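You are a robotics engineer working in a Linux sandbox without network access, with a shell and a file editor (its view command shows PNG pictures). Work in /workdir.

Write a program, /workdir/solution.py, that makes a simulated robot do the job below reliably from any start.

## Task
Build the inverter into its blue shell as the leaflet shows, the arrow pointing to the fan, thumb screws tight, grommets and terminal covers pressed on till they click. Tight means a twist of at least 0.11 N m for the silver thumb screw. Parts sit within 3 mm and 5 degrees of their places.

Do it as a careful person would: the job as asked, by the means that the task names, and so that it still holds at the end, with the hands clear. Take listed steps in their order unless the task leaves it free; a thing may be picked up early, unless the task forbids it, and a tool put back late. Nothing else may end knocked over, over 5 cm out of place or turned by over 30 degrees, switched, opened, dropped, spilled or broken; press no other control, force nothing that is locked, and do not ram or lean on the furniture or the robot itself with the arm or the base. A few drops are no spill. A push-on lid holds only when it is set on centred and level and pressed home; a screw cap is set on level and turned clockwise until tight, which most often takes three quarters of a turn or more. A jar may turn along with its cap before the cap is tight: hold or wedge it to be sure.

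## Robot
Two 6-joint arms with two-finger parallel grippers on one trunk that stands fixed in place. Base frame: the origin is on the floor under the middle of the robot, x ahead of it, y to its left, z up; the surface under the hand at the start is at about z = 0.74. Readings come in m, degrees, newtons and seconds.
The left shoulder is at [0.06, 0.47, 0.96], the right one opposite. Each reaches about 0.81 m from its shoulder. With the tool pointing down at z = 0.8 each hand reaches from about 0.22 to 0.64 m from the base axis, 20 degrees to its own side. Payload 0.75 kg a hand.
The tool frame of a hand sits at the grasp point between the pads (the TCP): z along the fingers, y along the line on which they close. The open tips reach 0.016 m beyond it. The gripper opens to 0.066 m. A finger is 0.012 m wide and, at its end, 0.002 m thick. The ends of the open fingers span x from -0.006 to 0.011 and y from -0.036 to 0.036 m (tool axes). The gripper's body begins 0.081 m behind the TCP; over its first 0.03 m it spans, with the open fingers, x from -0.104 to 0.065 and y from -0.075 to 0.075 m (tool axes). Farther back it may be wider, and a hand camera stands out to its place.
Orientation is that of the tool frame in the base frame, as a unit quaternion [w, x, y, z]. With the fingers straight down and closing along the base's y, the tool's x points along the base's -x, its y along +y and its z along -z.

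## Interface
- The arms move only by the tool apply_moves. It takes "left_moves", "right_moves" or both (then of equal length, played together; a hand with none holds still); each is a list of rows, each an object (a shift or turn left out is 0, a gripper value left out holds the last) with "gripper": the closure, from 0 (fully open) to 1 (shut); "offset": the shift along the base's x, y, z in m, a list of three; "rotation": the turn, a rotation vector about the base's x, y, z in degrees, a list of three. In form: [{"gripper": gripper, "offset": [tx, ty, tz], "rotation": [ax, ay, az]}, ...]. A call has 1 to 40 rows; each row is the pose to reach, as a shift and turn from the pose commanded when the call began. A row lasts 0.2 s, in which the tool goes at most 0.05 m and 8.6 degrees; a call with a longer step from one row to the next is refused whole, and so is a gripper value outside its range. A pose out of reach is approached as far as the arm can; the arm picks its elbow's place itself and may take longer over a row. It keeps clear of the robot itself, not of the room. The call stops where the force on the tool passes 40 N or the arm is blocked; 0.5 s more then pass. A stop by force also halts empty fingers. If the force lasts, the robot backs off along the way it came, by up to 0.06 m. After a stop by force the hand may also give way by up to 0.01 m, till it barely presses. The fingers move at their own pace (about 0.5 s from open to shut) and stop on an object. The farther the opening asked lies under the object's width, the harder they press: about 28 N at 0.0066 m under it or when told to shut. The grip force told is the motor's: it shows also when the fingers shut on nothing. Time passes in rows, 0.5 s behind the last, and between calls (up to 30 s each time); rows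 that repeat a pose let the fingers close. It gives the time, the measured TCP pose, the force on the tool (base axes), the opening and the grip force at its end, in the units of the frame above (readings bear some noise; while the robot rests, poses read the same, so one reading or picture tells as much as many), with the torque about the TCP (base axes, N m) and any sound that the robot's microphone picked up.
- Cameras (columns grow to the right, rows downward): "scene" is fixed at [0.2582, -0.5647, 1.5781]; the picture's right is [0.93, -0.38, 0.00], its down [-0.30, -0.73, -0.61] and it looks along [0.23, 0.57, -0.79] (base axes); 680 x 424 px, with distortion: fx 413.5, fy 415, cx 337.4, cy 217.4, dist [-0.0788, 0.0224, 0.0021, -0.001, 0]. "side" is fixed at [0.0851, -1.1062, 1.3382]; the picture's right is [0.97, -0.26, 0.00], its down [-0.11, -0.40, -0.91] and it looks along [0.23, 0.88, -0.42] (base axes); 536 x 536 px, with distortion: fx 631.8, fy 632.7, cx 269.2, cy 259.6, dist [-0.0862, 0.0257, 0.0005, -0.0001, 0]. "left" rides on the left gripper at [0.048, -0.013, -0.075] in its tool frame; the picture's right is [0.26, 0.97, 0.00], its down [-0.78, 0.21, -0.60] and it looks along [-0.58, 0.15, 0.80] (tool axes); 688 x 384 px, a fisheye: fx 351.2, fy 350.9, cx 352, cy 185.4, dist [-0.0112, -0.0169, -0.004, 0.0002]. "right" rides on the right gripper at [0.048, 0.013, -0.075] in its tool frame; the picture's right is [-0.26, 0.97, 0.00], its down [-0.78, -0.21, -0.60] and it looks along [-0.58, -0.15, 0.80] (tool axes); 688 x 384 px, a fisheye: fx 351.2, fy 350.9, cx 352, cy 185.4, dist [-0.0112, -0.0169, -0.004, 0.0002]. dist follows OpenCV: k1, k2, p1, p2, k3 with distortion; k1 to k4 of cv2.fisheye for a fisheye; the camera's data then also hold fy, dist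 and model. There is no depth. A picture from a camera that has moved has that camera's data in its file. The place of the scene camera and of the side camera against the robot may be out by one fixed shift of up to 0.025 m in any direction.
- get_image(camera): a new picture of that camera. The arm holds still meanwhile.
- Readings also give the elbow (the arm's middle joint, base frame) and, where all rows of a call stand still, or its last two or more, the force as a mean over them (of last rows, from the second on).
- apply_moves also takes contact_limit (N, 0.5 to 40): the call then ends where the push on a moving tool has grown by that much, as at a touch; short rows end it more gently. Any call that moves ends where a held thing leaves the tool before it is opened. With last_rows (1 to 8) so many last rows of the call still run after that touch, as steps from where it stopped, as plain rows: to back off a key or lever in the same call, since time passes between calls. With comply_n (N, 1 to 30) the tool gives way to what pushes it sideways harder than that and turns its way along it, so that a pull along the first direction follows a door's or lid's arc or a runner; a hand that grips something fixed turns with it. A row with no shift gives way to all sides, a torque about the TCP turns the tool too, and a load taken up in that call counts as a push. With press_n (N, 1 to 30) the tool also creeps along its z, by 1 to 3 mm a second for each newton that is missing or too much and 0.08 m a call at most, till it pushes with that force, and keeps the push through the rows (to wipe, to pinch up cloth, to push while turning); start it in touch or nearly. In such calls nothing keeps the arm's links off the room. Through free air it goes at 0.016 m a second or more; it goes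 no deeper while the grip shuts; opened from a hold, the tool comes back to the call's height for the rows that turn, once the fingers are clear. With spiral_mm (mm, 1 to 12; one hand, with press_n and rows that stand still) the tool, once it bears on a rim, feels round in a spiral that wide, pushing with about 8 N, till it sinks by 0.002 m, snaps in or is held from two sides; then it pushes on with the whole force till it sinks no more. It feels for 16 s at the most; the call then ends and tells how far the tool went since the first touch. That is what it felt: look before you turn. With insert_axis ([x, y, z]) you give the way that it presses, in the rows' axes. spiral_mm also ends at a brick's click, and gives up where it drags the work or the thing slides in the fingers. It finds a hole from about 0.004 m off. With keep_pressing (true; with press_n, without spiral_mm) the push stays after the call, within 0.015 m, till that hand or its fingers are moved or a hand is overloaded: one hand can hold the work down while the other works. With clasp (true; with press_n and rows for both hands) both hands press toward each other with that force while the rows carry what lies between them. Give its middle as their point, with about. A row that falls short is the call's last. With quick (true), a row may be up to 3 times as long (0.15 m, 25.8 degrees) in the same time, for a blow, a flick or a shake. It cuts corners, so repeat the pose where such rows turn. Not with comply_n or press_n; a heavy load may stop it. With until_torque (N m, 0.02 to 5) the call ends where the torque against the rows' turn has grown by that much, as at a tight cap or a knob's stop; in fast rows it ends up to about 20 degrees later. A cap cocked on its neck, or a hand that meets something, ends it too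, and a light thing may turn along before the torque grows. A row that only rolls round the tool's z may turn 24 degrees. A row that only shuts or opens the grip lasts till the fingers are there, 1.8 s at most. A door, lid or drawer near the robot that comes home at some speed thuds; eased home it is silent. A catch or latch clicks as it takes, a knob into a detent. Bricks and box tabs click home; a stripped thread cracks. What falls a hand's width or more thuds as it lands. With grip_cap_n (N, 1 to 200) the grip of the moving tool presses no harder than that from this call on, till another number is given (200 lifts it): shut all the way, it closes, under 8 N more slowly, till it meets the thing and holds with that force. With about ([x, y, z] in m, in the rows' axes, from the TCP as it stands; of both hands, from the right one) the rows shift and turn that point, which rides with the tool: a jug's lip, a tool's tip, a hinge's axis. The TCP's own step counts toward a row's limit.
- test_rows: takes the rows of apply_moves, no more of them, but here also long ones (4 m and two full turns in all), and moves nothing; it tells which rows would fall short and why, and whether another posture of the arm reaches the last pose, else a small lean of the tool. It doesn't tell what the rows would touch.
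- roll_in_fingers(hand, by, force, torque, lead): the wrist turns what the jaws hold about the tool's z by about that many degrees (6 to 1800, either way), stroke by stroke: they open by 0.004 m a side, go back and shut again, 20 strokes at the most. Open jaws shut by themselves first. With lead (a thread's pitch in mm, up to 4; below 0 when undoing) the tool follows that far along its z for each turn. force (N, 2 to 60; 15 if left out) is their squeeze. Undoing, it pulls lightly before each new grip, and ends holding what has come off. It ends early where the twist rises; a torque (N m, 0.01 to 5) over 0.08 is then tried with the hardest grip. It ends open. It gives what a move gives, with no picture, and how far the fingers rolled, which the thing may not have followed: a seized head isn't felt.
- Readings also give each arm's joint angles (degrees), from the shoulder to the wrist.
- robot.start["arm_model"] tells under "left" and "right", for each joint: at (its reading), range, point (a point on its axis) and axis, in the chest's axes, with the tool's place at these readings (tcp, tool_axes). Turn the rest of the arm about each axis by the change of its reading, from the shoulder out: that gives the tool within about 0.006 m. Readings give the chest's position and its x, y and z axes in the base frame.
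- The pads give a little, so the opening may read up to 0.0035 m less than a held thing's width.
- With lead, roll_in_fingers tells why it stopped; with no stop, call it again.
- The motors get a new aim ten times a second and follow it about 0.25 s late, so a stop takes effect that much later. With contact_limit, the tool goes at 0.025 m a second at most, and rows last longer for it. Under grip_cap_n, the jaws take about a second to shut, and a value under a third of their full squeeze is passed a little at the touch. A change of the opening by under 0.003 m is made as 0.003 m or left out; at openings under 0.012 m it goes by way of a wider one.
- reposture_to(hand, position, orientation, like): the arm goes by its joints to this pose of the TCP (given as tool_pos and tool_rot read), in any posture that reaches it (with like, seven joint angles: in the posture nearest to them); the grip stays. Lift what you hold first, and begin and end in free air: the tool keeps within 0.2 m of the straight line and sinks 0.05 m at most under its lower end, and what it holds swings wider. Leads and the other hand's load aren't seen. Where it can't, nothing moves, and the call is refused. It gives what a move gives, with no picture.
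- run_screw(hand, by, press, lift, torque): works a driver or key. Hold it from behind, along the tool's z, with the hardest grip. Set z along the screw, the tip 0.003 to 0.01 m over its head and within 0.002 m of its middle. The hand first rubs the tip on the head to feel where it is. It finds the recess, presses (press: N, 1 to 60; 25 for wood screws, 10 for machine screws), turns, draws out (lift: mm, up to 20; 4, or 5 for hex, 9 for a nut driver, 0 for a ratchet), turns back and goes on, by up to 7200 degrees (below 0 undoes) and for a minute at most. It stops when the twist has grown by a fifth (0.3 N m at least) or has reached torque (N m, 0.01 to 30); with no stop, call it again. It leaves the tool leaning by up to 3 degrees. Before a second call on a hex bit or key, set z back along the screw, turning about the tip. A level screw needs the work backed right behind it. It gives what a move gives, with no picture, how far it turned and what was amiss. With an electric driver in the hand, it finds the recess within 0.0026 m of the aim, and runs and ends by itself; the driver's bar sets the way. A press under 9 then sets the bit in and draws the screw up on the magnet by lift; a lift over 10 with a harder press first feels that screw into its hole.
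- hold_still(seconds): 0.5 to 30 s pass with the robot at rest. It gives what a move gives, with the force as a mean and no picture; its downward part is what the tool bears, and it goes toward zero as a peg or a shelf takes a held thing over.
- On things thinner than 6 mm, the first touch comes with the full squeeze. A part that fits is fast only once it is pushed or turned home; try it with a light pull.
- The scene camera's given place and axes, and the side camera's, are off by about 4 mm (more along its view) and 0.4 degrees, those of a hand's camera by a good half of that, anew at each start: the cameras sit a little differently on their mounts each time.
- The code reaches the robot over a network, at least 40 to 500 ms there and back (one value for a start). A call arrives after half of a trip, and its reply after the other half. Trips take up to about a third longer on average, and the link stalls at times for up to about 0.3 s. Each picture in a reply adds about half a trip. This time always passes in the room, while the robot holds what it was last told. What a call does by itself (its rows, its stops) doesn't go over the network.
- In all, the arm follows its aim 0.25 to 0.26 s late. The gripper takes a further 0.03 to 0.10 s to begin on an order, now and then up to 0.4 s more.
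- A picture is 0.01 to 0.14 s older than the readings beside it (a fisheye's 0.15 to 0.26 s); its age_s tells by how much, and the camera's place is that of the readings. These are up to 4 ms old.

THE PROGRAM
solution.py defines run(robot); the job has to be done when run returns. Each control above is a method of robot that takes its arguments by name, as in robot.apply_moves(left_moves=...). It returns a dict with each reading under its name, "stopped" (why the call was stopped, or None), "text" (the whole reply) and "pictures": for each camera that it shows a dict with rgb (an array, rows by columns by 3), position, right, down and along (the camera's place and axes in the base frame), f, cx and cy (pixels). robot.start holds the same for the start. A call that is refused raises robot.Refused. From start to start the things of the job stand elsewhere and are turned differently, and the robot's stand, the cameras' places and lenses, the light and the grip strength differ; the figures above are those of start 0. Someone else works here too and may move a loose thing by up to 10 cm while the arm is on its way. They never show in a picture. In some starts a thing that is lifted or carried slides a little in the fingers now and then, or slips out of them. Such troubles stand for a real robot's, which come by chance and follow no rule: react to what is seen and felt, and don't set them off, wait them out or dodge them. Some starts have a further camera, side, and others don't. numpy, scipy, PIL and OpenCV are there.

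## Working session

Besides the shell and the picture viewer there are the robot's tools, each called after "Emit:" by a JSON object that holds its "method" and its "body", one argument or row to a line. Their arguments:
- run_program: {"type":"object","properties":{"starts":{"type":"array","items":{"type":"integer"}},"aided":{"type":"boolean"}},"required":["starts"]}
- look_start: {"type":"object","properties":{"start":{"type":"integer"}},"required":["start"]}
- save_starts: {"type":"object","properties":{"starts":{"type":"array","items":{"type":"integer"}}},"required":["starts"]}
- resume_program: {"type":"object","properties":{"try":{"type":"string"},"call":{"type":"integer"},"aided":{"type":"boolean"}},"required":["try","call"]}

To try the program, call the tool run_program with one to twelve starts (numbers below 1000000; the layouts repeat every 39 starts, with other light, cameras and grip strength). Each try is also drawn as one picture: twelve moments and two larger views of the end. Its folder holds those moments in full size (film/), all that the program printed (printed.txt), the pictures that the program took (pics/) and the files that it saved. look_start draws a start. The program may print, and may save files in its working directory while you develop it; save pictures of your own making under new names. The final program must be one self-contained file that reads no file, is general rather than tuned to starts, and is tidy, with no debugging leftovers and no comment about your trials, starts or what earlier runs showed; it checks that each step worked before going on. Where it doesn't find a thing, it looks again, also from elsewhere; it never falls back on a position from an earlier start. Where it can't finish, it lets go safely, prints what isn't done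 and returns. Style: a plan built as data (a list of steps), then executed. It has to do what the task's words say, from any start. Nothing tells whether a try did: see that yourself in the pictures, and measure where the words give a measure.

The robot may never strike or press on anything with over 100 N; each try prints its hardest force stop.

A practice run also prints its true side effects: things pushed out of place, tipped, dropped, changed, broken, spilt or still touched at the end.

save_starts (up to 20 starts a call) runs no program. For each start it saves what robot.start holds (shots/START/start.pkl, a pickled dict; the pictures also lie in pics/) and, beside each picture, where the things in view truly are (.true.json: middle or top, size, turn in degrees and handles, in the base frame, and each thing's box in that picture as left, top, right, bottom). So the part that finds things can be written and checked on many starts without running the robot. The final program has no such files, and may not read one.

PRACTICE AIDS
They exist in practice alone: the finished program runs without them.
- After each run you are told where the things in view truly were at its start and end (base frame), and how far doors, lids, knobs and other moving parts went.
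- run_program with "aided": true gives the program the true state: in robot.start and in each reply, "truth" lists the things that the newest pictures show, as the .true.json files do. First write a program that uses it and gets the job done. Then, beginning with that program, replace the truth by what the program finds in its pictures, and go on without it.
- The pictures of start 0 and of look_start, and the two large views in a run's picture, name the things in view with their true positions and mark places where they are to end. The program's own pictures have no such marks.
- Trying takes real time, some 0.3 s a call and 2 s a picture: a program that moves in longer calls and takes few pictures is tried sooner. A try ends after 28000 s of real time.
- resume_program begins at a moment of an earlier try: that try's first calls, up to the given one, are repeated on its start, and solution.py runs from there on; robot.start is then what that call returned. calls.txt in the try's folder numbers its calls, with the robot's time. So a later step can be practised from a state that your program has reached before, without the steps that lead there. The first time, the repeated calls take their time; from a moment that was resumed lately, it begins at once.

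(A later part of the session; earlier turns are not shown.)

```bash
cd /workdir; cat src/j_grasp.py src/k_skill.py; for f in exp/hook.py exp/aid.py exp/common.py exp/e1.py exp/e2.py exp/e4.py exp/e5.py dev.py m.py build.py tab.py; do echo "### $f"; cat $f; done
```

```text
# ---------------------------------------------------------------- choosing grasps

Grasp = namedtuple("Grasp", "T width opening cost")  # T: the tool's pose in the part's frame
Stance = namedtuple("Stance", "cost pose q")  # pose: the part's
Way = namedtuple("Way", "cost arm grasp pick place")


def pinches(point, closing, width, depth, tilts=(0,), spare=12, cost=0.0, down=-Z):
    """Grasps of a spot that is `width` mm across, the fingertips `depth` mm past it, at tilts about the closing line."""
    return [Grasp(pose(np.array(point) * MM, np.c_[np.cross(y, down), y, down]) @ turn(Y, tilt) @ pose(depth * MM * Z - PINCH),
                  width, min(width + spare, FINGER_TRAVEL), cost)
            for y in (closing, -closing) for tilt in tilts]


def spins(T, count):
    """The poses that look the same for a part with that many like sides about its z."""
    return [T @ turn(Z, 360 * k / count) for k in range(count)]


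def effort(q, T):
    """How much harder than at ease it is to work at these joints."""
    over = np.maximum(0, [(45 - q[2]) / 22, (q[2] - 145) / 15, (35 - q[4]) / 18, (q[4] - 105) / 12,
                          (abs(q[3]) - 70) / 60, (abs(q[5]) - 130) / 30])
    return over @ over + (angle_between(T[:3, 2], -Z) / 50) ** 2


def stances(arm, grasp, poses):
    """The poses of a part at which an arm reaches a grasp on it, the easiest first."""
    found = []
    for at in poses:
        T = at @ grasp.T
        q = arm.joints_for(T, EASY) if T[2, 2] < -0.35 else None
        if q is not None:
            found.append(Stance(effort(q, T), at, q))
    return sorted(found, key=lambda s: s.cost)


def crowding(arm, grasp, stance, scenery, back):
    """The cost of what stands near the open hand at a stance and on its way back from there; infinite if it touches."""
    T = stance.pose @ grasp.T
    pieces = hand(grasp.opening)
    least = room(pieces[:1], T, scenery, 0.006)
    if least < 0.001 or arm.joints_for(pose(0.04 * back) @ T, stance.q) is None:
        return np.inf
    least = min([least] + [room(pieces[:1], pose(d * back) @ T, scenery, 0.006) for d in (0.008, 0.02, 0.04)])
    body = room(pieces[1:], T, scenery, 0.012)
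    return np.inf if least < 0.001 or body < 0 else ((0.006 - least) / 0.004) ** 2 + ((0.012 - body) / 0.012) ** 2


def best_stance(found, extra, limit=np.inf):
    """The best of some stances once a further cost is counted that is dear to reckon."""
    best = Stance(limit, None, None)
    for stance in found:
        if stance.cost >= best.cost - 0.15:
            break
        cost = stance.cost + extra(stance)
        if cost < best.cost:
            best = stance._replace(cost=cost)
    return best if best.pose is not None else None


def best_way(cell, thing, grasps, starts, goals, arms=None, back=Z, scenery=None, limit=np.inf):
    """The easiest way to take a thing from one of the poses `starts` to one of `goals` in one grasp, or None."""
    scenery = cell.scenery([thing]) if scenery is None else scenery
    options = []
    for arm, grasp in itertools.product(arms or cell.arms, grasps):
        picks = stances(arm, grasp, starts)
        places = stances(arm, grasp, goals) if picks else []
        if places:
            options.append((grasp.cost + picks[0].cost + places[0].cost, arm, grasp, picks, places))
    best = Way(limit, None, None, None, None)
    for least, arm, grasp, picks, places in sorted(options, key=lambda o: o[0]):
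        if least >= best.cost - 0.1:
            break
        pick = best_stance(picks, lambda s: crowding(arm, grasp, s, scenery, -(s.pose @ grasp.T)[:3, 2]),
                           best.cost - grasp.cost - places[0].cost)
        place = pick and best_stance(places, lambda s: crowding(arm, grasp, s, scenery, back), best.cost - grasp.cost - pick.cost)
        if place:
            best = Way(grasp.cost + pick.cost + place.cost, arm, grasp, pick, place)
    return best if best.arm else None


# ---------------------------------------------------------------- picking up and putting down

def calibrate(cell):
    for arm in cell.arms:
        if not arm.sight_fingers(cell.robot.start["pictures"][arm.side])[1]:
            arm.sight_fingers(cell.robot.get_image(camera=arm.side)["pictures"][arm.side])


def pick(cell, thing, way, lift=0.03, squeeze=0.0):
    """Take hold of a thing and lift it."""
    arm, grasp = way.arm, way.grasp
    spin = inv(thing.pose) @ way.pick.pose

    def goal(short):
        return thing.pose @ spin @ grasp.T @ shift(z=-short)

    cell.travel(arm, arm.joints_for(goal(0.04), way.pick.q), grasp.opening)
    cell.observe(arm)
    arm.glide(goal(0.015))
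    cell.observe(arm)
    tips = pose(PINCH) @ turn(X, 180)
    arm.glide(goal(0), pace=0.006, free=False)
    arm.settle(goal(0) @ tips, tips, (1.0, 1.0, 0.7, 1.5, 1.5, 1.5), tries=4)
    arm.grip(squeeze)
    now = twist(inv(grasp.T @ pose(PINCH)) @ inv(thing.pose @ spin) @ arm.tool.pose @ pose(PINCH)) * (1, 0, 1, 0, 1, 0)
    held = pose(PINCH) @ inv(untwist(now)) @ inv(grasp.T @ pose(PINCH)) @ inv(spin)
    thing.put(arm.tool, held, carried(inv(held) @ pose(PINCH), doubt([1.2, 0.4, 1.2], [1.5, 3, 1.5])))
    arm.load = thing
    arm.glide(shift(z=lift) @ arm.tool.pose, pace=0.012, free=False)
    cell.observe(arm)
    return spin


def let_go(cell, arm, gap, back, parent=None, spread=doubt(1.5, 2.0)):
    thing = arm.load
    arm.grip(gap)
    thing.attach(parent)
    thing.loosen(spread)
    arm.load, arm.bias, arm.drag = None, np.zeros(6), np.zeros(6)
    arm.glide(pose(back) @ arm.tool.pose, pace=0.012, free=False)
### exp/hook.py
import pickle,time as _time
np.set_printoptions(linewidth=200,precision=2,suppress=True)
SIX=np.array([1e3,1e3,1e3,57.3,57.3,57.3])
NOTE=['']; COUNT=[0]; LOG=open('log.txt','w')
def say(*a):
    print(*a,file=LOG); LOG.flush()
def _overlay(view,items,scale=1.5):
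    im=cv2.resize((255*(view.rgb[:,:,::-1]/255.)**.75).astype(np.uint8),None,fx=scale,fy=scale,interpolation=cv2.INTER_CUBIC)
    for shape,T,col in items:
        Tc=inv(view.T)@T; P=apply(Tc,shape.samples[shape.outline(inv(Tc)[:3,3]),:3]); uv=((view.pixels(P[P[:,2]>.01])+.5)*scale).astype(int)
        uv=uv[(uv>=0).all(1)&(uv<im.shape[1::-1]).all(1)]; im[uv[:,1],uv[:,0]]=col
    return im
_observe=Cell.observe
def observe(self,arm,*a,**k):
    before={t:t.pose for t in self.things}; tool=arm.tool.pose
    v=_observe(self,arm,*a,**k); COUNT[0]+=1
    im=_overlay(v,[(t.shape,t.pose,(0,255,255) if t is arm.load else (0,255,0)) for t in v.fits]+[(t.shape,t.pose,(0,0,255)) for t in v.missed])
    cv2.putText(im,f'{COUNT[0]} {NOTE[0]} t={arm.reply["time"]} gap={arm.gap:.1f}',(5,im.shape[0]-8),0,.6,(255,255,255),1); cv2.imwrite(f'o{COUNT[0]:03d}.jpg',im,[1,88])
    def mv(t): return norm((apply(inv(arm.tool.pose)@t.pose,t.shape.middle)-apply(inv(tool)@before[t],t.shape.middle)))*1e3
    say(f' o{COUNT[0]} {arm.side[0]} '+' '.join(f'{t.name}:{f.cover:.2f}/{mv(t):.1f}' for t,f in v.fits.items() if t in before)+' | '+' '.join(f'{t.name}:{f.cover:.2f}({f.seen})' for t,f in v.missed.items() if f.seen>12))
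    pickle.dump(dict(T=v.T,M=arm.camera.T,gap=arm.gap,side=arm.side,things=[(t.name,t.pose) for t in self.things],note=NOTE[0],tool=arm.tool.pose,load=arm.load and self.things.index(arm.load),pic=CALLS['pic']),open(f'o{COUNT[0]:03d}.pkl','wb')) if KEEP else 0
    return v
Cell.observe=observe
KEEP=True; CALLS={}
_take=Arm.take
def take(self,picture): CALLS['pic']=dict(picture,rgb=cv2.imencode('.webp',picture['rgb'],[64,101])[1]); return _take(self,picture)
Arm.take=take
_read=Arm.read
def read(self,reply):
    _read(self,reply); known=('time','left','right','chest')
    extra=[l for l in reply['text'].split('\n') if l and not l.startswith(known)]
    extra=[l for l in extra if not l.startswith('stops so far')]
    if extra and reply['time']>0: say('   !!',reply['time'],' | '.join(extra)[:400])
Arm.read=read
def note(*a): NOTE[0]=' '.join(str(x) for x in a); say('==',NOTE[0])

_settle=Arm.settle
def settle(self,goal,spot,slack,short=0.0,**k):
    t0=self.reply['time']; N[0]=0; r=_settle(self,goal,spot,slack,short,**k); say(f'  settle n={N[0]} left={r:.2f}',-twist(inv(self.tool.pose@spot)@goal)*SIX); return r
Arm.settle=settle; N=[0]; _nudge=Arm.nudge
def nudge(self,step):
    q=self.q; _nudge(self,step); N[0]+=1; NUD.write(' '.join(f'{x:.3f}' for x in np.r_[N[0],step,self.q-q,self.bias,self.drag])+'\n'); NUD.flush()
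Arm.nudge=nudge; NUD=open('nudges.txt','w')

_steer=Arm.steer; STE=open('steers.txt','w')
def steer(self,path,*a,**k):
    q=self.q; b=self.bias.copy(); d=self.drag.copy(); r=_steer(self,path,*a,**k); late=path[-1]-([q]+list(path))[len(path)//2]
    STE.write(self.side+' '+(self.load.name if self.load else '-')+' '+' '.join(f'{x:.3f}' for x in np.r_[path[-1],late,self.q-path[-1],b,d])+'\n'); STE.flush(); return r
Arm.steer=steer
### exp/aid.py
def true_pose(t):
    """pose of a part's own frame from a truth entry (resting parts)"""
    n=t['name']; F=flat(*t['centre'][:2],t['yaw']); lo,hi=t['foot_top_z']
    if 'fan' in n: return F@shift(0,.0055,.003)
    if 'outlet' in n: return F@shift(0,-.006,.003)
    if 'board' in n: return F@turn(Z,-90)
    if 'liner' in n or 'upper' in n: return F@shift(z=lo-TABLE)
    if 'pad' in n: return F@shift(z=t['centre'][2]-TABLE)@turn(X,t['tilt'])
    if 'grommet' in n: return F@shift(z=lo-TABLE+.0127)
    if 'cover' in n: return F@shift(z=.0095)
    if 'screw' in n: return F@shift(-.0065,0,.0074)@turn(Y,-90)
    return F
KINDS={'lower':lower_shell,'upper':upper_shell,'fan':fan_end,'outlet':outlet_end,'board':circuit_board,'liner':liner,'pad':pad,'grommet':grommet,'screw':screw,'cover':lambda:cover('black')}
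def kind_of(t): return [k for k in KINDS if k in t['name']][0]
def setup(robot):
    if 'left' not in robot.start.get('pictures',{}) or 'right' not in robot.start['pictures']:
        seen={}; pics={}
        for c in ('scene','left','right'):
            r=robot.get_image(camera=c); pics.update(r['pictures']); seen.update({(t['name'],tuple(t['centre'])):t for t in r['truth']})
        for h in ('left','right'): r=robot.apply_moves(**{h+'_moves':[{'gripper':0}]*3})
        for c in ('left','right'): pics.update(robot.get_image(camera=c)['pictures'])
        robot.start=dict(r,pictures=pics,truth=list(seen.values()))
    cell=Cell(robot); calibrate(cell); P={}
    for t in robot.start['truth']:
        k=kind_of(t); th=cell.add(k,KINDS[k]()); th.rest_at(true_pose(t),5,.1 if k in('grommet','cover') else 2); P.setdefault(k,[]).append(th)
        if k in('fan','outlet'): th.loosen(doubt(1,[3,.3,.3]))
        if k=='pad': th.loosen(doubt(1,[10,.3,.3]))
        if k=='liner': th.loosen(doubt(1,.3))
    dx,dy=P['liner'][0].pose[:2,3]-(.475,.295)
    for n,f,T in (('strip',strip,flat(.31+dx,.02+dy,90)),('rack',rack,flat(.52+dx,-.2385+dy)),('stand',stand,flat(.51+dx,.295+dy,-90))):
        P[n]=[cell.add(n,f())]; P[n][0].rest_at(T,5,1)
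    
    for a in cell.arms: a.swing_to(a.joints_for(pointing(a,(0.33,-0.43*a.chain.sense,0.98)),EASY))
    note('calib')
    for a in cell.arms:
        cell.observe(a); c=P['lower'][0].pose[:3,3]*[1,1,0]
        for roll,z in ((90,.94),(-60,.91)):
            q=next(q for q in (a.joints_for(pointing(a,c+[0,0,z]+unit(a.chain.shoulder-c)*[k,k,0],15,roll),EASY) for k in (.06,.1,.14,.18)) if q is not None); cell.travel(a,q); cell.observe(a)
    return cell,P
def state(a,tag=''):
    say(f'  {tag} t={a.reply["time"]} tip={apply(a.tool.pose,PINCH)*1e3} F={a.force} gap={a.gap:.1f} grip={a.reply[a.side+"_grasp_force"]} bias={a.bias} drag={a.drag}')
def rel(th,T): return twist(inv(T)@th.pose)*SIX
### exp/common.py
def bring(cell,th,way,spin,seat,host,spot,hover,entry,slack,lean=np.eye(4),short=.0025):
    """spot: frame in the part; entry: height of first contact above the seat"""
    a=way.arm
    def goal(h,l=lean): return host.pose@seat@shift(z=h)@l@inv(th.T@spin)
    def where(): return twist(inv(host.pose@seat@spot)@th.pose@spin@spot)*SIX
    S=lambda: th.T@spin@spot
    cell.travel(a,a.joints_for(goal(entry+hover),way.place.q)); cell.observe(a); say('  hover',where())
    a.glide(goal(entry+.006)); say('  glided',where()); cell.observe(a); say('  seen',where())
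    for k in range(2):
        a.settle(goal(entry)@S(),S(),slack,short); 
        if k==0: cell.observe(a); say('  seen',where(),'sd',np.sqrt(np.diag(th.spread(host)))*SIX)
    return goal,where,S
def take_for(cell,th,G,starts,seats,host,lift=.03,**k):
    way=best_way(cell,th,G,starts,[host.pose@s for s in seats],**k)
    if not way: say('NO WAY',th.name); return None,None,None
    seat=inv(host.pose)@way.place.pose
    note(th.name,way.arm.side,round(way.cost,2),way.pick.q.round(),way.place.q.round())
    spin=pick(cell,th,way,lift); state(way.arm,'picked'); say('  inhand',twist(way.grasp.T@th.T@spin)*SIX)
    return way,spin,seat
def weigh(a):
    F=[]; T=a.tool.pose
    for z in (.02,0):
        a.play(a.aims_for(a.line(shift(z=z)@T))[:-1]); F.append(a.force[2])
    say('  weigh',F,np.mean(F))
### exp/e1.py
def run(robot):
    cell,P=setup(robot); shell=P['lower'][0]; L,R=cell.arms
    holes=[shift(a*.07,b*.061,.0085+.0043) for a,b in CORNERS]
    G=pinches((0,0,0),Y,15,3,(0,15,-15,30,-30),spare=10)[:5]
    for n in range(4):
        ways=[(best_way(cell,g,G,spins(g.pose,18),[T for h in holes for T in spins(shell.pose@h,12)]),g) for g in P['grommet']]
        ways=[w for w in ways if w[0]]
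        if not ways: break
        way,g=min(ways,key=lambda w:w[0].cost); a=way.arm; P['grommet'].remove(g)
        seat=inv(shell.pose)@way.place.pose; holes=[h for h in holes if norm((h-seat)[:3,3])>.01]
        note('grommet',n,a.side,round(way.cost,2),way.pick.q.round(),way.place.q.round())
        spin=pick(cell,g,way); state(a,'picked'); say('  inhand',twist(way.grasp.T@g.T@spin)*SIX)
        off=[(0,0),(0,0),(1.5,0),(0,-2)][n]
        def goal(h): return shell.pose@shift(off[0]*MM,off[1]*MM,h)@seat@inv(g.T@spin)
        tip=apply(g.T,(0,0,-.0127))
        def where(): return (apply(inv(shell.pose)@a.tool.pose,tip)-seat[:3,3])*1e3+[0,0,12.7]
        cell.travel(a,a.joints_for(goal(.035),way.place.q)); cell.observe(a); say('  at',where())
        a.glide(goal(.011)); say('  at',where()); cell.observe(a); say('  at',where()); say('  settled',settle(a,goal(.0105),tip,.5),where()); cell.observe(a); say('  at',where())
        if n==0:
            for h in (.008,.006,.004,.002,0):
                a.glide(goal(h),pace=.001,free=False); state(a,f'h={h} {where()}')
            cell.observe(a); base=a.aim
            for F in (5,10,15,20,25,30):
                a.play([base+a.yielding(-F*Z,tip)]*2); state(a,f'F={F} {where()}')
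            cell.observe(a); a.play([base]*2)
        else:
            a.read(robot.apply_moves(**{a.side+'_moves':[{}]*3},press_n=20,spiral_mm=3,insert_axis=[0,0,-1])); a.lose_aim(); state(a,f'spiral {where()}'); cell.observe(a); say('  at',where())
        let_go(cell,a,way.grasp.opening,.04*Z,shell); cell.observe(a); say('  result',twist(inv(seat)@g.T@spin)*SIX)
### exp/e2.py
def run(robot):
    cell,P=setup(robot); shell=P['lower'][0]; L,R=cell.arms
    # liner
    th=P['liner'][0]
    G=[g for x in (0,-30,30) for g in pinches((x,33.6,4),Y,0.8,2.3,(0,15,-15,30,-30),spare=11,cost=abs(x)/60)]
    seats=spins(shift(z=.002),2)
    way,spin,seat=take_for(cell,th,G,spins(th.pose,2),[shift(z=.03)@s for s in seats],shell); a=way.arm; seat=shift(z=-.03)@seat
    lean=shift(y=-.034)@turn(X,6)@shift(y=.034)
    goal,where,tip=bring(cell,th,way,spin,seat,shell,np.zeros(3),.07,.012,lean=lean)
    a.glide(goal(.002),pace=.002,free=False); state(a,f'{where()}'); cell.observe(a)
    a.grip(5); cell.observe(a); let_go(cell,a,5,.06*Z,shell,doubt(2,2)); th.put(shell,seat@inv(spin),doubt([1.5,2,1],[2,1,1.5])); cell.observe(a); say('  result',twist(inv(seat)@th.T@spin)*SIX)
    # board
    th=P['board'][0]
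    G=pinches((-22.5,-3.2,47.4),X,43.7,17,(0,15,-15,30,-30),spare=12)
    way,spin,seat=take_for(cell,th,G,[th.pose],[shift(z=.0034)],shell); a=way.arm
    goal,where,tip=bring(cell,th,way,spin,seat,shell,np.zeros(3),.07,.03)
    for h in (.009,.004,.001,-.002):
        a.glide(goal(h),pace=.003,free=False); state(a,f'h={h} {where()}'); cell.observe(a)
    let_go(cell,a,way.grasp.opening,.05*Z,shell,doubt(.7,.5)); cell.observe(a); say('  result',twist(inv(seat)@th.T@spin)*SIX)
    # pad
    th=P['pad'][0]; cell.travel(L,L.joints_for(pointing(L,th.pose[:3,3]+[-.02,0,.06],10,0),EASY)); cell.observe(L)
    say('pad',th.pose[:3,2])
    if th.pose[2,2]>.97: G=pinches((0,0,1.5),Y,20,2.5,(0,15,-15,30,-30),spare=12)
    else: G=[g for x in (0,) for g in pinches((0,0,0),X,60,2.5,(0,15,-15,30,-30,45,-45),spare=12)]
    way,spin,seat=take_for(cell,th,G,[th.pose@r@s for r in (np.eye(4),turn(X,180)) for s in spins(np.eye(4),2)],[shift(z=.003)@s for s in spins(shift(-.022,.0298,.0524),2)],shell)
    if way:
        a=way.arm; seat=shift(z=-.003)@seat
        goal,where,tip=bring(cell,th,way,spin,seat,shell,np.zeros(3),.03,.005)
        a.glide(goal(0),pace=.002,free=False); state(a,f'{where()}'); cell.observe(a)
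        let_go(cell,a,way.grasp.opening,.04*Z,shell); cell.observe(a); say('  result',twist(inv(seat)@th.T@spin)*SIX)
    # shell
    G=pinches((-22,-44.5,29.6),Y,3,17,(0,15,-15,30,-30),spare=12)
    goalT=shift(.07,-.04)@shell.pose@turn(Z,35)
    sc=cell.scenery([shell]+[t for t in cell.things if t.parent is shell])
    way=best_way(cell,shell,G,[shell.pose],[goalT],scenery=sc); a=way.arm
    note('shell',a.side,round(way.cost,2),way.pick.q.round(),way.place.q.round())
    spin=pick(cell,shell,way,.035); state(a,'picked'); say('  inhand',twist(way.grasp.T@shell.T@spin)*SIX, 'level',rel(shell,flat(*shell.pose[:2,3],heading(shell.pose[:3,0]))))
    a.glide(shift(z=.035)@goalT@inv(shell.T),free=False); cell.observe(a); state(a,f'{rel(shell,goalT)}')
    a.glide(shift(z=-.002)@goalT@inv(shell.T),pace=.004,free=False); cell.observe(a); state(a,f'{rel(shell,goalT)}')
    let_go(cell,a,way.grasp.opening,.06*Z); cell.observe(a); say('  result',rel(shell,goalT))
### exp/e4.py
def run(robot):
    cell,P=setup(robot); shell=P['lower'][0]; L,R=cell.arms
    weigh(R)
    for kind,seat,G in (('fan',shift(-.113,0,.003)@turn(Z,-90),pinches((0,6.1,30),Y,16.6,0,(0,15,-15,30,-30,45,-45),spare=14)),
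                        ('outlet',shift(.113,0,.003)@turn(Z,90),pinches((0,6.55,32),Y,24.1,0,(0,15,-15,30,-30,45,-45),spare=14))):
        th=P[kind][0]
        way,spin,seat=take_for(cell,th,G,[th.pose],[seat],shell,.035)
        if not way: continue
        a=way.arm
        goal,where,S=bring(cell,th,way,spin,seat,shell,np.eye(4),.04,.0266,(.35,.7,1.2,1.5,.6,.8))
        a.advance(S(),.0025+.004); state(a,f'advanced {where()}'); cell.observe(a); say('  seen',where())
        for h in (.015,.006,-.001):
            a.glide(goal(h),pace=.003,free=False); state(a,f'h={h} {where()}'); cell.observe(a); say('  seen',where())
            if where()[2]>h*1e3+6: break
        let_go(cell,a,way.grasp.opening,.05*Z,shell,doubt(1,2)); cell.observe(a); say('  result',twist(inv(seat)@th.T@spin)*SIX)
    th=P['upper'][0]
    G=pinches((0,0,42),Y,41.6,8,(0,15,-15,30,-30),spare=14)
    way,spin,seat=take_for(cell,th,G,spins(th.pose,2),spins(shift(z=.0296),2),shell,.03); a=way.arm; weigh(a)
    goal,where,S=bring(cell,th,way,spin,seat,shell,np.eye(4),.03,.0294,(.6,.35,1.2,1,.5,.25))
    a.advance(S(),.0025+.004); state(a,f'advanced {where()}'); cell.observe(a); say('  seen',where())
    for h in (.015,.006,-.001):
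        a.glide(goal(h),pace=.003,free=False); state(a,f'h={h} {where()}'); cell.observe(a); say('  seen',where())
        if where()[2]>h*1e3+6: break
    let_go(cell,a,way.grasp.opening,.05*Z,shell,doubt(1,1)); cell.observe(a); say('  result',twist(inv(seat)@th.T@spin)*SIX)
    for roll in (0,90):
        cell.travel(a,a.joints_for(pointing(a,shell.pose[:3,3]+[-.05,-.05,.13],20,roll),EASY)); cell.observe(a); say('  result',twist(inv(seat)@th.T@spin)*SIX)
### exp/e5.py
def run(robot):
    cell,P=setup(robot); shell=P['lower'][0]; up=P['upper'][0]; L,R=cell.arms
    up.attach(shell)
    G=pinches((0,0,0),Y,14.8,3,(45,-45,55,-55,35,-35),spare=12)[:6]
    holes=[shift(a*.101,b*.0375,.031+.0075) for a,b in CORNERS]
    for n in range(2):
        ways=[(best_way(cell,g,G,[g.pose@turn(Z,k*180) for k in (0,1)],[T for h in holes for T in spins(up.pose@shift(z=.01)@h,12)]),g) for g in P['screw']]
        say([w[0] and round(w[0].cost,2) for w in ways]); ways=[w for w in ways if w[0]]
        if not ways: break
        way,th=min(ways,key=lambda w:w[0].cost); a=way.arm; P['screw'].remove(th)
        seat=shift(z=-.01)@inv(up.pose)@way.place.pose; holes=[h for h in holes if norm((h-seat)[:3,3])>.01]
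        note('screw',n,a.side,round(way.cost,2),way.pick.q.round(),way.place.q.round())
        spin=pick(cell,th,way); state(a,'picked'); say('  inhand',twist(way.grasp.T@th.T@spin)*SIX)
        goal,where,S=bring(cell,th,way,spin,seat,up,shift(z=-.0175),.03,.010,(.35,.35,1.2,2,2,5))
        a.advance(S(),.0025+.002); state(a,f'advanced {where()}'); cell.observe(a); say('  seen',where())
        base=a.aim; tip=S()[:3,3]
        for F in (3,6,9):
            a.play([base+a.yielding(-F*Z,tip)]*3); state(a,f'F={F} {where()}'); cell.observe(a)
        a.play([a.lead(a.q,0)]*2)
        a.grip(19); cell.observe(a)
        let_go(cell,a,way.grasp.opening,-.03*a.tool.pose[:3,2]+.01*Z,up,doubt(1,5)); cell.observe(a); say('  result',twist(inv(seat)@th.T@spin)*SIX)
        h=(inv(seat)@th.T@spin)[2,3]
        top=[Grasp(turn(X,180)@shift(z=.003-.016),14.8,28,0)]
        w=best_way(cell,th,top,spins(up.pose@seat@shift(z=h),12),spins(up.pose@seat@shift(z=h),12))
        if not w: say('no top grasp'); continue
        a=w.arm; g=lambda d: up.pose@rel0@top[0].T@shift(z=-d); rel0=inv(up.pose)@w.pick.pose
        note('turn',a.side,w.pick.q.round()); cell.travel(a,a.joints_for(g(.03),w.pick.q),28); cell.observe(a); a.glide(g(.012)); cell.observe(a); a.glide(g(0),pace=.005); tips=shift(z=.013)@turn(X,180)
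        a.settle(g(0)@tips,tips,(.5,.5,.7,1,1,5)); cell.observe(a)
        for k in range(4):
            a.read(robot.roll_in_fingers(hand=a.side,by=1080,force=15,torque=.15,lead=.7)); a.lose_aim(); state(a,f'rolled {twist(inv(g(0))@a.tool.pose)*SIX}'); cell.observe(a)
        a.swing_to(a.joints_for(shift(z=.04)@a.tool.pose)); cell.observe(a)
### dev.py
import os; os.environ["OMP_NUM_THREADS"]=os.environ["OPENBLAS_NUM_THREADS"]="1"
import pickle,glob,json,os,sys,time
for _f in sorted(glob.glob('/workdir/src/*.py')): exec(compile(open(_f).read(),_f,'exec'))
from mont import montage
np.set_printoptions(linewidth=200,precision=2,suppress=True)
def load(run,name='log'): return pickle.load(open(glob.glob(f'/workdir/runs/{run}*/{name}.pkl')[0],'rb'))
def overlay(view,items,scale=2,crop=None,gamma=0.75):
    im=(255*(view.rgb[:,:,::-1]/255.)**gamma).astype(np.uint8)
    im=cv2.resize(im,None,fx=scale,fy=scale,interpolation=cv2.INTER_CUBIC)
    cols=[(0,0,255),(0,255,0),(255,0,255),(0,255,255),(255,255,0)]
    for k,(shape,T) in enumerate(items):
        Tc=inv(view.T)@T
        idx=shape.outline(inv(Tc)[:3,3]); P=apply(Tc,shape.samples[idx,:3]); uv=view.pixels(P[P[:,2]>.01])
        for u,v in (uv+.5)*scale-.5:
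            if -5<u<1e4 and -5<v<1e4: cv2.circle(im,(int(round(u)),int(round(v))),0 if scale<2.5 else 1,cols[k%5],-1)
    if crop is not None:
        x0,y0,x1,y1=[int(c*scale) for c in crop]; im=im[y0:y1,x0:x1]
    return np.ascontiguousarray(im)
def crop_at(v,p,half=50,scale=3,items=()):
    u,w=np.clip(v.project(np.array(p)).astype(int),half,v.size-half)
    return overlay(v,items,scale,(u-half,w-half,u+half,w+half))
def rect(v,F,o,ax,ay,x,y,res=5,gamma=.6,step=10):
    xs=np.arange(x[0],x[1],1/res); ys=np.arange(y[1],y[0],-1/res); P=np.array(o)+xs[None,:,None]*np.array(ax)+ys[:,None,None]*np.array(ay)
    uv=v.project(apply(F,P*MM)).astype(np.float32); im=cv2.remap(v.rgb[:,:,::-1].copy(),uv[...,0],uv[...,1],cv2.INTER_CUBIC); im=(255*(im/255.)**gamma).astype(np.uint8)
    for a in range(-400,400,step):
        for b in range(-400,400,step):
            if x[0]<a<x[1] and y[0]<b<y[1]: cv2.circle(im,(int((a-x[0])*res),int((y[1]-b)*res)),1,(0,255,255),-1)
        if x[0]<a<x[1]: cv2.putText(im,str(a),(int((a-x[0])*res)-10,im.shape[0]-4),0,.35,(0,255,0),1)
        if y[0]<a<y[1]: cv2.putText(im,str(a),(1,int((y[1]-a)*res)+4),0,.35,(0,255,0),1)
    return im
def tune(make,params,obs,fixed=(),rounds=(4,3,2,2),prior=1.0,verbose=True):
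    """obs: list of dict(view,T,spread[,guess,extra]); joint fit of the dims and each pose (Schur)"""
    P=dict(params); names=[k for k in P if k not in fixed]; P0=dict(P)
    for o in obs: o.setdefault('guess',o['T'].copy())
    for reach in rounds:
        H=np.eye(len(names))/prior**2/25; b=np.array([P0[k]-P[k] for k in names])/prior**2/25; cov=[]
        sh=make(**P); S=sh.samples; D=[]
        for k in names:
            s2=make(**{**P,k:P[k]+0.01}); d=np.zeros((len(S),3))
            for si,(a,c) in enumerate(zip(sh.solids,s2.solids)):
                dc=(c.corners-a.corners)/0.01
                if not np.abs(dc).max()>1e-9 or not a.drawn: continue
                rows=np.flatnonzero(S[:,13]==si); j=0
                for e in a.edges:
                    cnt=max(1,round(norm(e[1]-e[0])/sh.spacing)); t=((np.arange(cnt)+.5)/cnt)[:,None]
                    i0=np.abs(a.corners-e[0]).sum(1).argmin(); i1=np.abs(a.corners-e[1]).sum(1).argmin()
                    d[rows[j:j+cnt]]=dc[i0]*(1-t)+dc[i1]*t; j+=cnt
            D.append(d)
        D=np.array(D)
        for o in obs:
            v=o['view']
            f=fit_shape(v,sh,o['guess'],o['spread'],(reach,),start=o['T'],hidden_by=o.get('hid',())); o['T']=f.T; o['cover']=f.cover; cov.append(f.cover)
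            sa=inv(v.T)@f.T; e=find_edges(v,sh,sa,reach,[(a,inv(v.T)@b_) for a,b_ in o.get('hid',())])
            if len(e.index)<6: continue
            miss,J=edge_misfit(v,sa,e); sc=max(.6,reach/3); w=e.weights/(1+(miss/sc)**2)**2
            Jd=np.einsum('knj,nj->nk',D[:,e.index],J[:,:3])
            pr=np.linalg.inv(o['spread']); A=pr+J.T@(w[:,None]*J); B=J.T@(w[:,None]*Jd); g=J.T@(w*miss)-pr@twist(inv(o['guess'])@f.T)
            H+=Jd.T@(w[:,None]*Jd)-B.T@np.linalg.solve(A,B); b+=Jd.T@(w*miss)-B.T@np.linalg.solve(A,g)
        st=np.linalg.solve(H,b)
        for k,s in zip(names,st): P[k]+=s
    sd=np.sqrt(np.diag(np.linalg.inv(H)))
    if verbose: print('cover',np.round(np.percentile(cov,[0,10,50,90]),2),', '.join(f'{k}={P[k]:.2f}'+(f'(±{s:.1f})' if s>.15 else '') for k,s in zip(names,sd)))
    return P
def read_pic(path):
    p=json.load(open(path[:-3]+'json')); p['rgb']=cv2.imread(path)[:,:,::-1].copy(); return p
def start_of(s): return pickle.load(open(f'/workdir/shots/{s}/start.pkl','rb'))
def obs(run,n):
    d=pickle.load(open(glob.glob(f'/workdir/runs/{run}*/o{n:03d}.pkl')[0],'rb')); p=dict(d['pic']); p['rgb']=cv2.imdecode(p['rgb'],1)
    v=View(p,d['T']); v.things=d['things']; v.gap=d['gap']; v.M=d['M']; v.side=d['side']; v.load=d['load']; v.note=d.get('note'); v.tool=d.get('tool'); v.n=n
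    w,h=v.size; rays=v.rays(np.stack(np.meshgrid(np.arange(1,w,3),np.arange(1,h,3)),-1))
    hid=(fingers(round(v.gap*2)/2).cast(v.M[:3,3],rays@v.M[:3,:3].T)[1]>=0)|(rays[:,2]<.5)
    v.clear=1-cv2.dilate(cv2.resize(hid.reshape((h+1)//3,-1).astype(np.uint8),(w,h),interpolation=cv2.INTER_NEAREST),np.ones((5,5),np.uint8)); return v
def all_obs(run): return [obs(run,int(f[-7:-4])) for f in sorted(glob.glob(f'/workdir/runs/{run}*/o???.pkl'))]
def poses(v,k): return [T for n,T in v.things if n==k]
### m.py
import sys,glob
from mont import *
run=glob.glob(f'runs/{sys.argv[1]}*')[0]; ns=[]
for a in sys.argv[2].split(','):
    ns+=list(range(int(a.split('-')[0]),int(a.split('-')[1])+1)) if '-' in a else [int(a)]
sc=float(sys.argv[3]) if len(sys.argv)>3 else (1 if len(ns)<=4 else .66)
montage([f'{run}/o{n:03d}.jpg' for n in ns],'v/a.png',2 if sc>.7 else 3,sc,['']*len(ns))
### build.py
import sys,glob
"""build.py [extra files]: concatenates src/*.py (all, or those before the letter given as -x) and extras into solution.py"""
args=sys.argv[1:]; upto='z'
if args and args[0].startswith('-'): upto=args.pop(0)[1]
s=''.join(open(f).read() for f in sorted(glob.glob('/workdir/src/*.py')) if f.split('/')[-1][0]<=upto)
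for a in args: s+='\n\n'+open(a).read()
if args: s='import os; os.environ["OMP_NUM_THREADS"]=os.environ["OPENBLAS_NUM_THREADS"]="1"\n'+s
open('/workdir/solution.py','w').write(s); compile(s,'solution.py','exec'); print(len(s.splitlines()),'lines')
### tab.py
import json,glob,pickle,numpy as np,collections
def truth(s):
    T={}
    for f in glob.glob(f'shots/{s}/pics/*.true.json'):
        for t in json.load(open(f))['things']:
            T[(t['name'],tuple(t['centre']))]=t
    return list(T.values())
if __name__=='__main__':
    by=collections.defaultdict(list)
    for s in range(39):
        for t in truth(s): by[t['name']].append((s,t))
    for n,l in by.items():
        print('==',n,len(l), set(tuple(t['size']) for s,t in l), set(k for s,t in l for k in t))
        if 'screw' in n or 'grommet' in n or 'cover' in n:
            c=np.array([t['centre'] for s,t in l]); print(c.min(0),c.max(0), collections.Counter((t['tilt'],tuple(t['foot_top_z'])) for s,t in l))
        else:
            print('; '.join(f"{s}:{t['centre'][0]:.3f},{t['centre'][1]:.3f},{t['centre'][2]:.3f} {t['yaw']:.0f}/{t['tilt']}" for s,t in l))
```

View /workdir/start0/pics/000_scene.png

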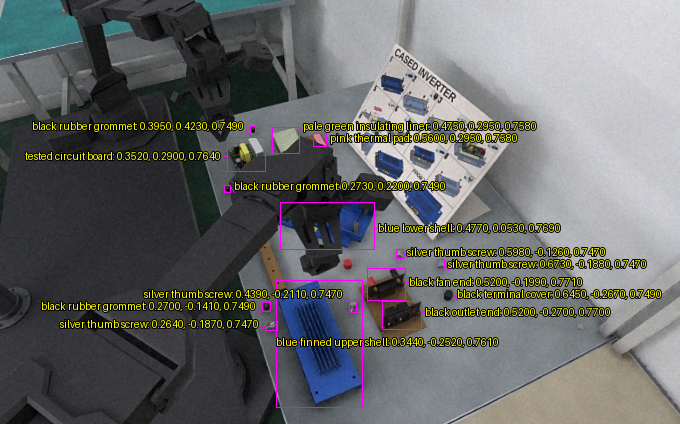

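```bash
cd /workdir; cat runs/015_start27/log.txt | cut -c1-260 | tail -70; ls runs/015_start27 | head -30
```

```text
  F=9 [ 1.    0.91  6.57  0.59 -1.01  0.19] t=328.8 tip=[351.21  36.74 815.17] F=[ 3.8 -4.2  5.5] gap=13.4 grip=32.7 bias=[-0.04  0.06 -0.03 -0.26 -0.05 -0.09] drag=[ 0.01 -0.02 -0.15 -0.04  0.07  0.06]
 o16 l lower:0.94/0.1 strip:0.98/0.1 upper:0.96/0.1 grommet:0.95/0.1 | screw:0.11(45) board:0.04(112)
 o17 l lower:0.89/0.1 strip:0.98/0.1 upper:0.96/0.1 grommet:0.93/0.1 | screw:0.00(106) board:0.03(110) outlet:0.07(41)
 o18 l lower:0.76/0.4 strip:0.99/0.3 upper:0.88/0.4 grommet:0.96/0.2 | board:0.00(119) outlet:0.20(113) screw:0.00(103)
  result [ 0.52  0.81  6.86  0.52 -1.18  0.06]
== turn left [ 56.  42.  71.  -1.  69. -95.]
 o19 l lower:0.65/0.8 strip:0.97/0.8 upper:0.81/0.8 screw:0.57/1.0 grommet:0.89/0.8 | board:0.01(198) outlet:0.27(83) screw:0.00(106)
 o20 l lower:0.78/0.2 strip:0.94/0.1 upper:0.51/0.2 outlet:0.48/1.0 screw:0.59/0.2 grommet:0.85/0.1 | board:0.00(196) screw:0.00(106)
  settle n=6 left=0.86 [-0.43  0.24 -0.41 -0.57  0.14  0.1 ]
 o21 l lower:0.58/0.3 strip:0.99/0.1 upper:0.80/0.3 outlet:0.43/0.3 screw:0.67/0.2 grommet:0.86/0.1 | board:0.03(175) screw:0.00(105)
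   !! 363.8 fingers rolled: 0.0 | strokes: 0 | stopped: the jaws are shut, and hold nothing
  rolled [-0.16 -0.87  0.52 -0.54 -0.19 -0.16] t=363.8 tip=[355.3   39.15 812.3 ] F=[ 3.2 -4.3 -0.5] gap=0.0 grip=10.1 bias=[ 0.02 -0.05 -0.04 -0.03 -0.21  0.02] drag=[ 0.   -0.01 -0.03 -0.11 -0.01  0.  ]
 o22 l strip:0.94/0.0 upper:0.85/0.1 outlet:0.48/0.2 screw:0.76/0.1 | lower:0.39(67) board:0.02(199)
   !! 366.9 fingers rolled: 0.0 | strokes: 0 | stopped: the jaws are shut, and hold nothing
  rolled [-0.01 -1.36  0.24 -0.41 -0.18 -0.16] t=366.9 tip=[355.18  39.69 812.58] F=[ 2.2 -4.5 -0.2] gap=0.0 grip=10.2 bias=[ 0.02 -0.05 -0.04 -0.03 -0.21  0.02] drag=[ 0.   -0.01 -0.03 -0.11 -0.01  0.  ]
 o23 l lower:0.43/0.1 strip:0.94/0.1 upper:0.78/0.1 screw:0.61/0.1 | board:0.01(199) outlet:0.38(89)
   !! 369.9 fingers rolled: 0.0 | strokes: 0 | stopped: the jaws are shut, and hold nothing
  rolled [ 0.02 -1.4   0.23 -0.44 -0.2  -0.18] t=369.9 tip=[355.2   39.73 812.59] F=[ 1.9 -3.2 -1.1] gap=0.0 grip=10.0 bias=[ 0.02 -0.05 -0.04 -0.03 -0.21  0.02] drag=[ 0.   -0.01 -0.03 -0.11 -0.01  0.  ]
 o24 l lower:0.52/0.1 strip:0.91/0.1 upper:0.84/0.1 screw:0.58/0.1 | board:0.01(199) outlet:0.38(89)
   !! 372.9 fingers rolled: 0.0 | strokes: 0 | stopped: the jaws are shut, and hold nothing
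  rolled [ 0.04 -1.43  0.16 -0.44 -0.21 -0.2 ] t=372.9 tip=[355.2   39.78 812.65] F=[ 0.9 -3.  -0.6] gap=0.0 grip=10.0 bias=[ 0.02 -0.05 -0.04 -0.03 -0.21  0.02] drag=[ 0.   -0.01 -0.03 -0.11 -0.01  0.  ]
 o25 l lower:0.48/0.0 strip:0.85/0.1 upper:0.82/0.0 screw:0.55/0.0 | board:0.01(199) outlet:0.36(89)
 o26 l lower:0.61/0.3 strip:0.95/0.2 upper:0.85/0.3 screw:0.55/0.1 | board:0.01(197) outlet:0.21(80) screw:0.00(90)
[None, None, np.float64(3.14)]
== screw 1 right 3.14 [ 50.  32. 117. -39.  53. 142.] [ 61.  39.  97. -61.  65. -51.]
 o27 r rack:0.86/3.3 fan:0.67/2.6 | screw:0.37(109)
 o28 r rack:0.75/0.1 screw:0.40/2.1 | 
  settle n=1 left=0.68 [-0.64  0.68 -0.45  0.18  0.51  0.26]
 o29 r rack:0.87/1.0 | screw:0.38(48)
  picked t=396.6 tip=[ 349.04 -296.49  775.37] F=[ 0.1  1.  -0.3] gap=13.4 grip=32.9 bias=[-0.01 -0.19  0.12 -0.02 -0.35 -0.06] drag=[ 0.    0.03  0.   -0.05  0.    0.  ]
  inhand [-0.07  0.    0.83 -0.    0.47 -0.  ]
 o30 r upper:0.70/1.7 rack:0.74/2.1 grommet:0.87/2.9 grommet:0.91/3.1 | screw:0.31(48)
  hover [ 1.01 -1.07 38.31 -0.17 -0.11  0.06]
  glided [ 0.82  0.86 13.48  0.15 -0.24 -0.23]
 o31 r rack:0.74/0.5 fan:0.92/0.4 grommet:0.83/0.9 grommet:0.90/1.0 | screw:0.00(48)
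  seen [ 1.17  0.58 13.48  0.17 -0.22 -0.08]
  settle n=2 left=0.69 [ 0.24 -1.03  3.29  0.39  0.17  0.55]
 o32 r upper:1.00/0.3 rack:0.72/0.2 fan:0.83/0.3 grommet:0.91/0.2 grommet:0.95/0.2 | screw:0.00(49)
  seen [ 0.33 -1.16 13.42  0.38  0.13  0.55] sd [1.23 0.48 1.28 1.51 3.01 1.51]
  settle n=0 left=0.88 [ 0.31 -1.14  3.43  0.38  0.13  0.55]
  advanced [0.61 0.55 9.24 0.96 0.02 0.53] t=414.6 tip=[ 429.06 -166.41  815.54] F=[ 0.1  0.4 -1.4] gap=13.4 grip=33.1 bias=[ 0.01 -0.03  0.04  0.14 -0.03 -0.02] drag=[0.   0.07 0.02 0.   0.   0.  ]
 o33 r rack:0.77/0.1 fan:0.75/0.1 grommet:0.87/0.1 grommet:0.90/0.1 | screw:0.00(48)
  seen [0.69 0.56 9.21 0.95 0.02 0.53]
  F=3 [ 0.98  0.45  8.69  0.74 -0.05  0.41] t=416.5 tip=[ 428.79 -166.2   815.  ] F=[2.  2.  0.2] gap=13.4 grip=32.3 bias=[ 0.01 -0.03  0.04  0.14 -0.03 -0.02] drag=[0.   0.07 0.02 0.   0.   0.  ]
 o34 r rack:0.74/0.1 fan:0.79/0.1 grommet:0.84/0.1 grommet:0.90/0.1 | screw:0.34(62)
  F=6 [ 1.    0.78  7.73  0.71 -0.43  0.32] t=418.5 tip=[ 428.69 -166.53  814.03] F=[ 1.8 -1.5  1.2] gap=13.2 grip=32.9 bias=[ 0.01 -0.03  0.04  0.14 -0.03 -0.02] drag=[0.   0.07 0.02 0.   0.   0.  ]
 o35 r rack:0.73/0.2 fan:0.81/0.1 grommet:0.89/0.2 grommet:0.93/0.2 | screw:0.36(59)
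  F=9 [ 1.76  2.19  6.75  0.67 -0.72 -0.2 ] t=420.4 tip=[ 427.36 -167.45  813.04] F=[3.5 4.8 2.8] gap=13.2 grip=32.9 bias=[ 0.01 -0.03  0.04  0.14 -0.03 -0.02] drag=[0.   0.07 0.02 0.   0.   0.  ]
 o36 r rack:0.75/0.3 grommet:0.93/0.3 grommet:0.92/0.3 | screw:0.00(45) fan:0.00(17)
 o37 r screw:0.42/3.1 rack:0.74/0.2 grommet:0.84/0.1 grommet:0.84/0.1 | 
 o38 r lower:0.94/0.6 rack:0.72/0.2 screw:0.42/0.3 grommet:0.85/0.5 grommet:0.85/0.6 | upper:0.20(54) fan:0.24(17)
  result [-1.18  1.07  8.2  -0.35 -0.17 -0.75]
== turn right [39. 33. 86.  3. 59. 67.]
 o39 r lower:0.97/0.8 upper:0.77/0.8 rack:0.86/0.5 fan:0.96/0.6 screw:0.42/0.8 grommet:0.93/2.0 grommet:0.85/2.3 | 
 o40 r lower:0.96/0.3 upper:0.58/0.3 rack:0.75/0.3 fan:0.94/0.3 grommet:1.00/0.3 grommet:0.90/0.3 | screw:0.38(106)
  settle n=3 left=1.24 [ 0.48 -0.09  0.87  0.04 -0.21 -0.15]
 o41 r lower:0.98/0.2 upper:0.60/0.2 rack:0.75/0.1 fan:0.89/0.2 grommet:0.95/0.3 grommet:0.89/0.3 | screw:0.20(103)
   !! 522.9 fingers rolled: 381.0 | strokes: 4
  rolled [-0.79  1.49 12.39 -0.3   1.3  84.78] t=522.9 tip=[ 430.42 -160.59  801.78] F=[-0.9 -0.9 -0.2] gap=65.7 grip=0.0 bias=[-0.04 -0.1  -0.14  0.1   0.13  0.02] drag=[ 0.    0.07 -0.05 -0.04  0.01  0.  ]
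 o42 r strip:0.99/1.4 rack:0.81/1.8 grommet:0.82/1.5 | lower:0.00(85) upper:0.22(139) fan:0.00(39) screw:0.05(102)
   !! 564.5 stopped: the force on the tool changed by as much as was asked; the commanded pose is now the measured one | fingers rolled: 0.0 | strokes: 0
  rolled [  1.98   4.97  12.54  -0.41   0.76 -12.63] t=564.5 tip=[ 423.97 -158.95  801.61] F=[-3.3 -2.3 -0.9] gap=65.9 grip=0.0 bias=[-0.04 -0.1  -0.14  0.1   0.13  0.02] drag=[ 0.    0.07 -0.05 -0.04  0.01  0.  ]
 o43 r rack:0.59/0.6 grommet:0.62/0.8 | upper:0.05(110) fan:0.00(37) screw:0.00(102)
   !! 628.2 fingers rolled: 100.0 | strokes: 2 | stopped: the grip shut on nothing
  rolled [-10.66   4.53  22.84  -0.21   0.65  -9.05] t=628.2 tip=[ 434.76 -165.48  791.31] F=[-2.8 -1.1  1.1] gap=0.0 grip=15.8 bias=[-0.04 -0.1  -0.14  0.1   0.13  0.02] drag=[ 0.    0.07 -0.05 -0.04  0.01  0.  ]
 o44 r rack:0.90/0.2 grommet:0.96/0.1 grommet:0.86/0.1 | upper:0.00(72) fan:0.00(44) screw:0.00(14)
   !! 631.0 fingers rolled: 0.0 | strokes: 0 | stopped: the jaws are shut, and hold nothing
  rolled [-10.56   4.75  22.94  -0.32   0.68  -9.  ] t=631.0 tip=[ 434.77 -165.22  791.21] F=[-1.9  0.   1.4] gap=0.0 grip=15.6 bias=[-0.04 -0.1  -0.14  0.1   0.13  0.02] drag=[ 0.    0.07 -0.05 -0.04  0.01  0.  ]
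 o45 r rack:0.96/0.1 grommet:0.92/0.1 grommet:0.75/0.1 | upper:0.00(74) fan:0.00(44) screw:0.00(14)
 o46 r rack:0.89/0.6 grommet:0.96/0.6 grommet:0.94/0.6 | lower:0.00(85) upper:0.31(68) fan:0.00(42) screw:0.01(88)
calls.txt
film
film.png
log.txt
nudges.txt
o001.jpg
o001.pkl
o002.jpg
o002.pkl
o003.jpg
o003.pkl
o004.jpg
o004.pkl
o005.jpg
o005.pkl
o006.jpg
o006.pkl
o007.jpg
o007.pkl
o008.jpg
o008.pkl
o009.jpg
o009.pkl
o010.jpg
o010.pkl
o011.jpg
o011.pkl
o012.jpg
o012.pkl
o013.jpg
```

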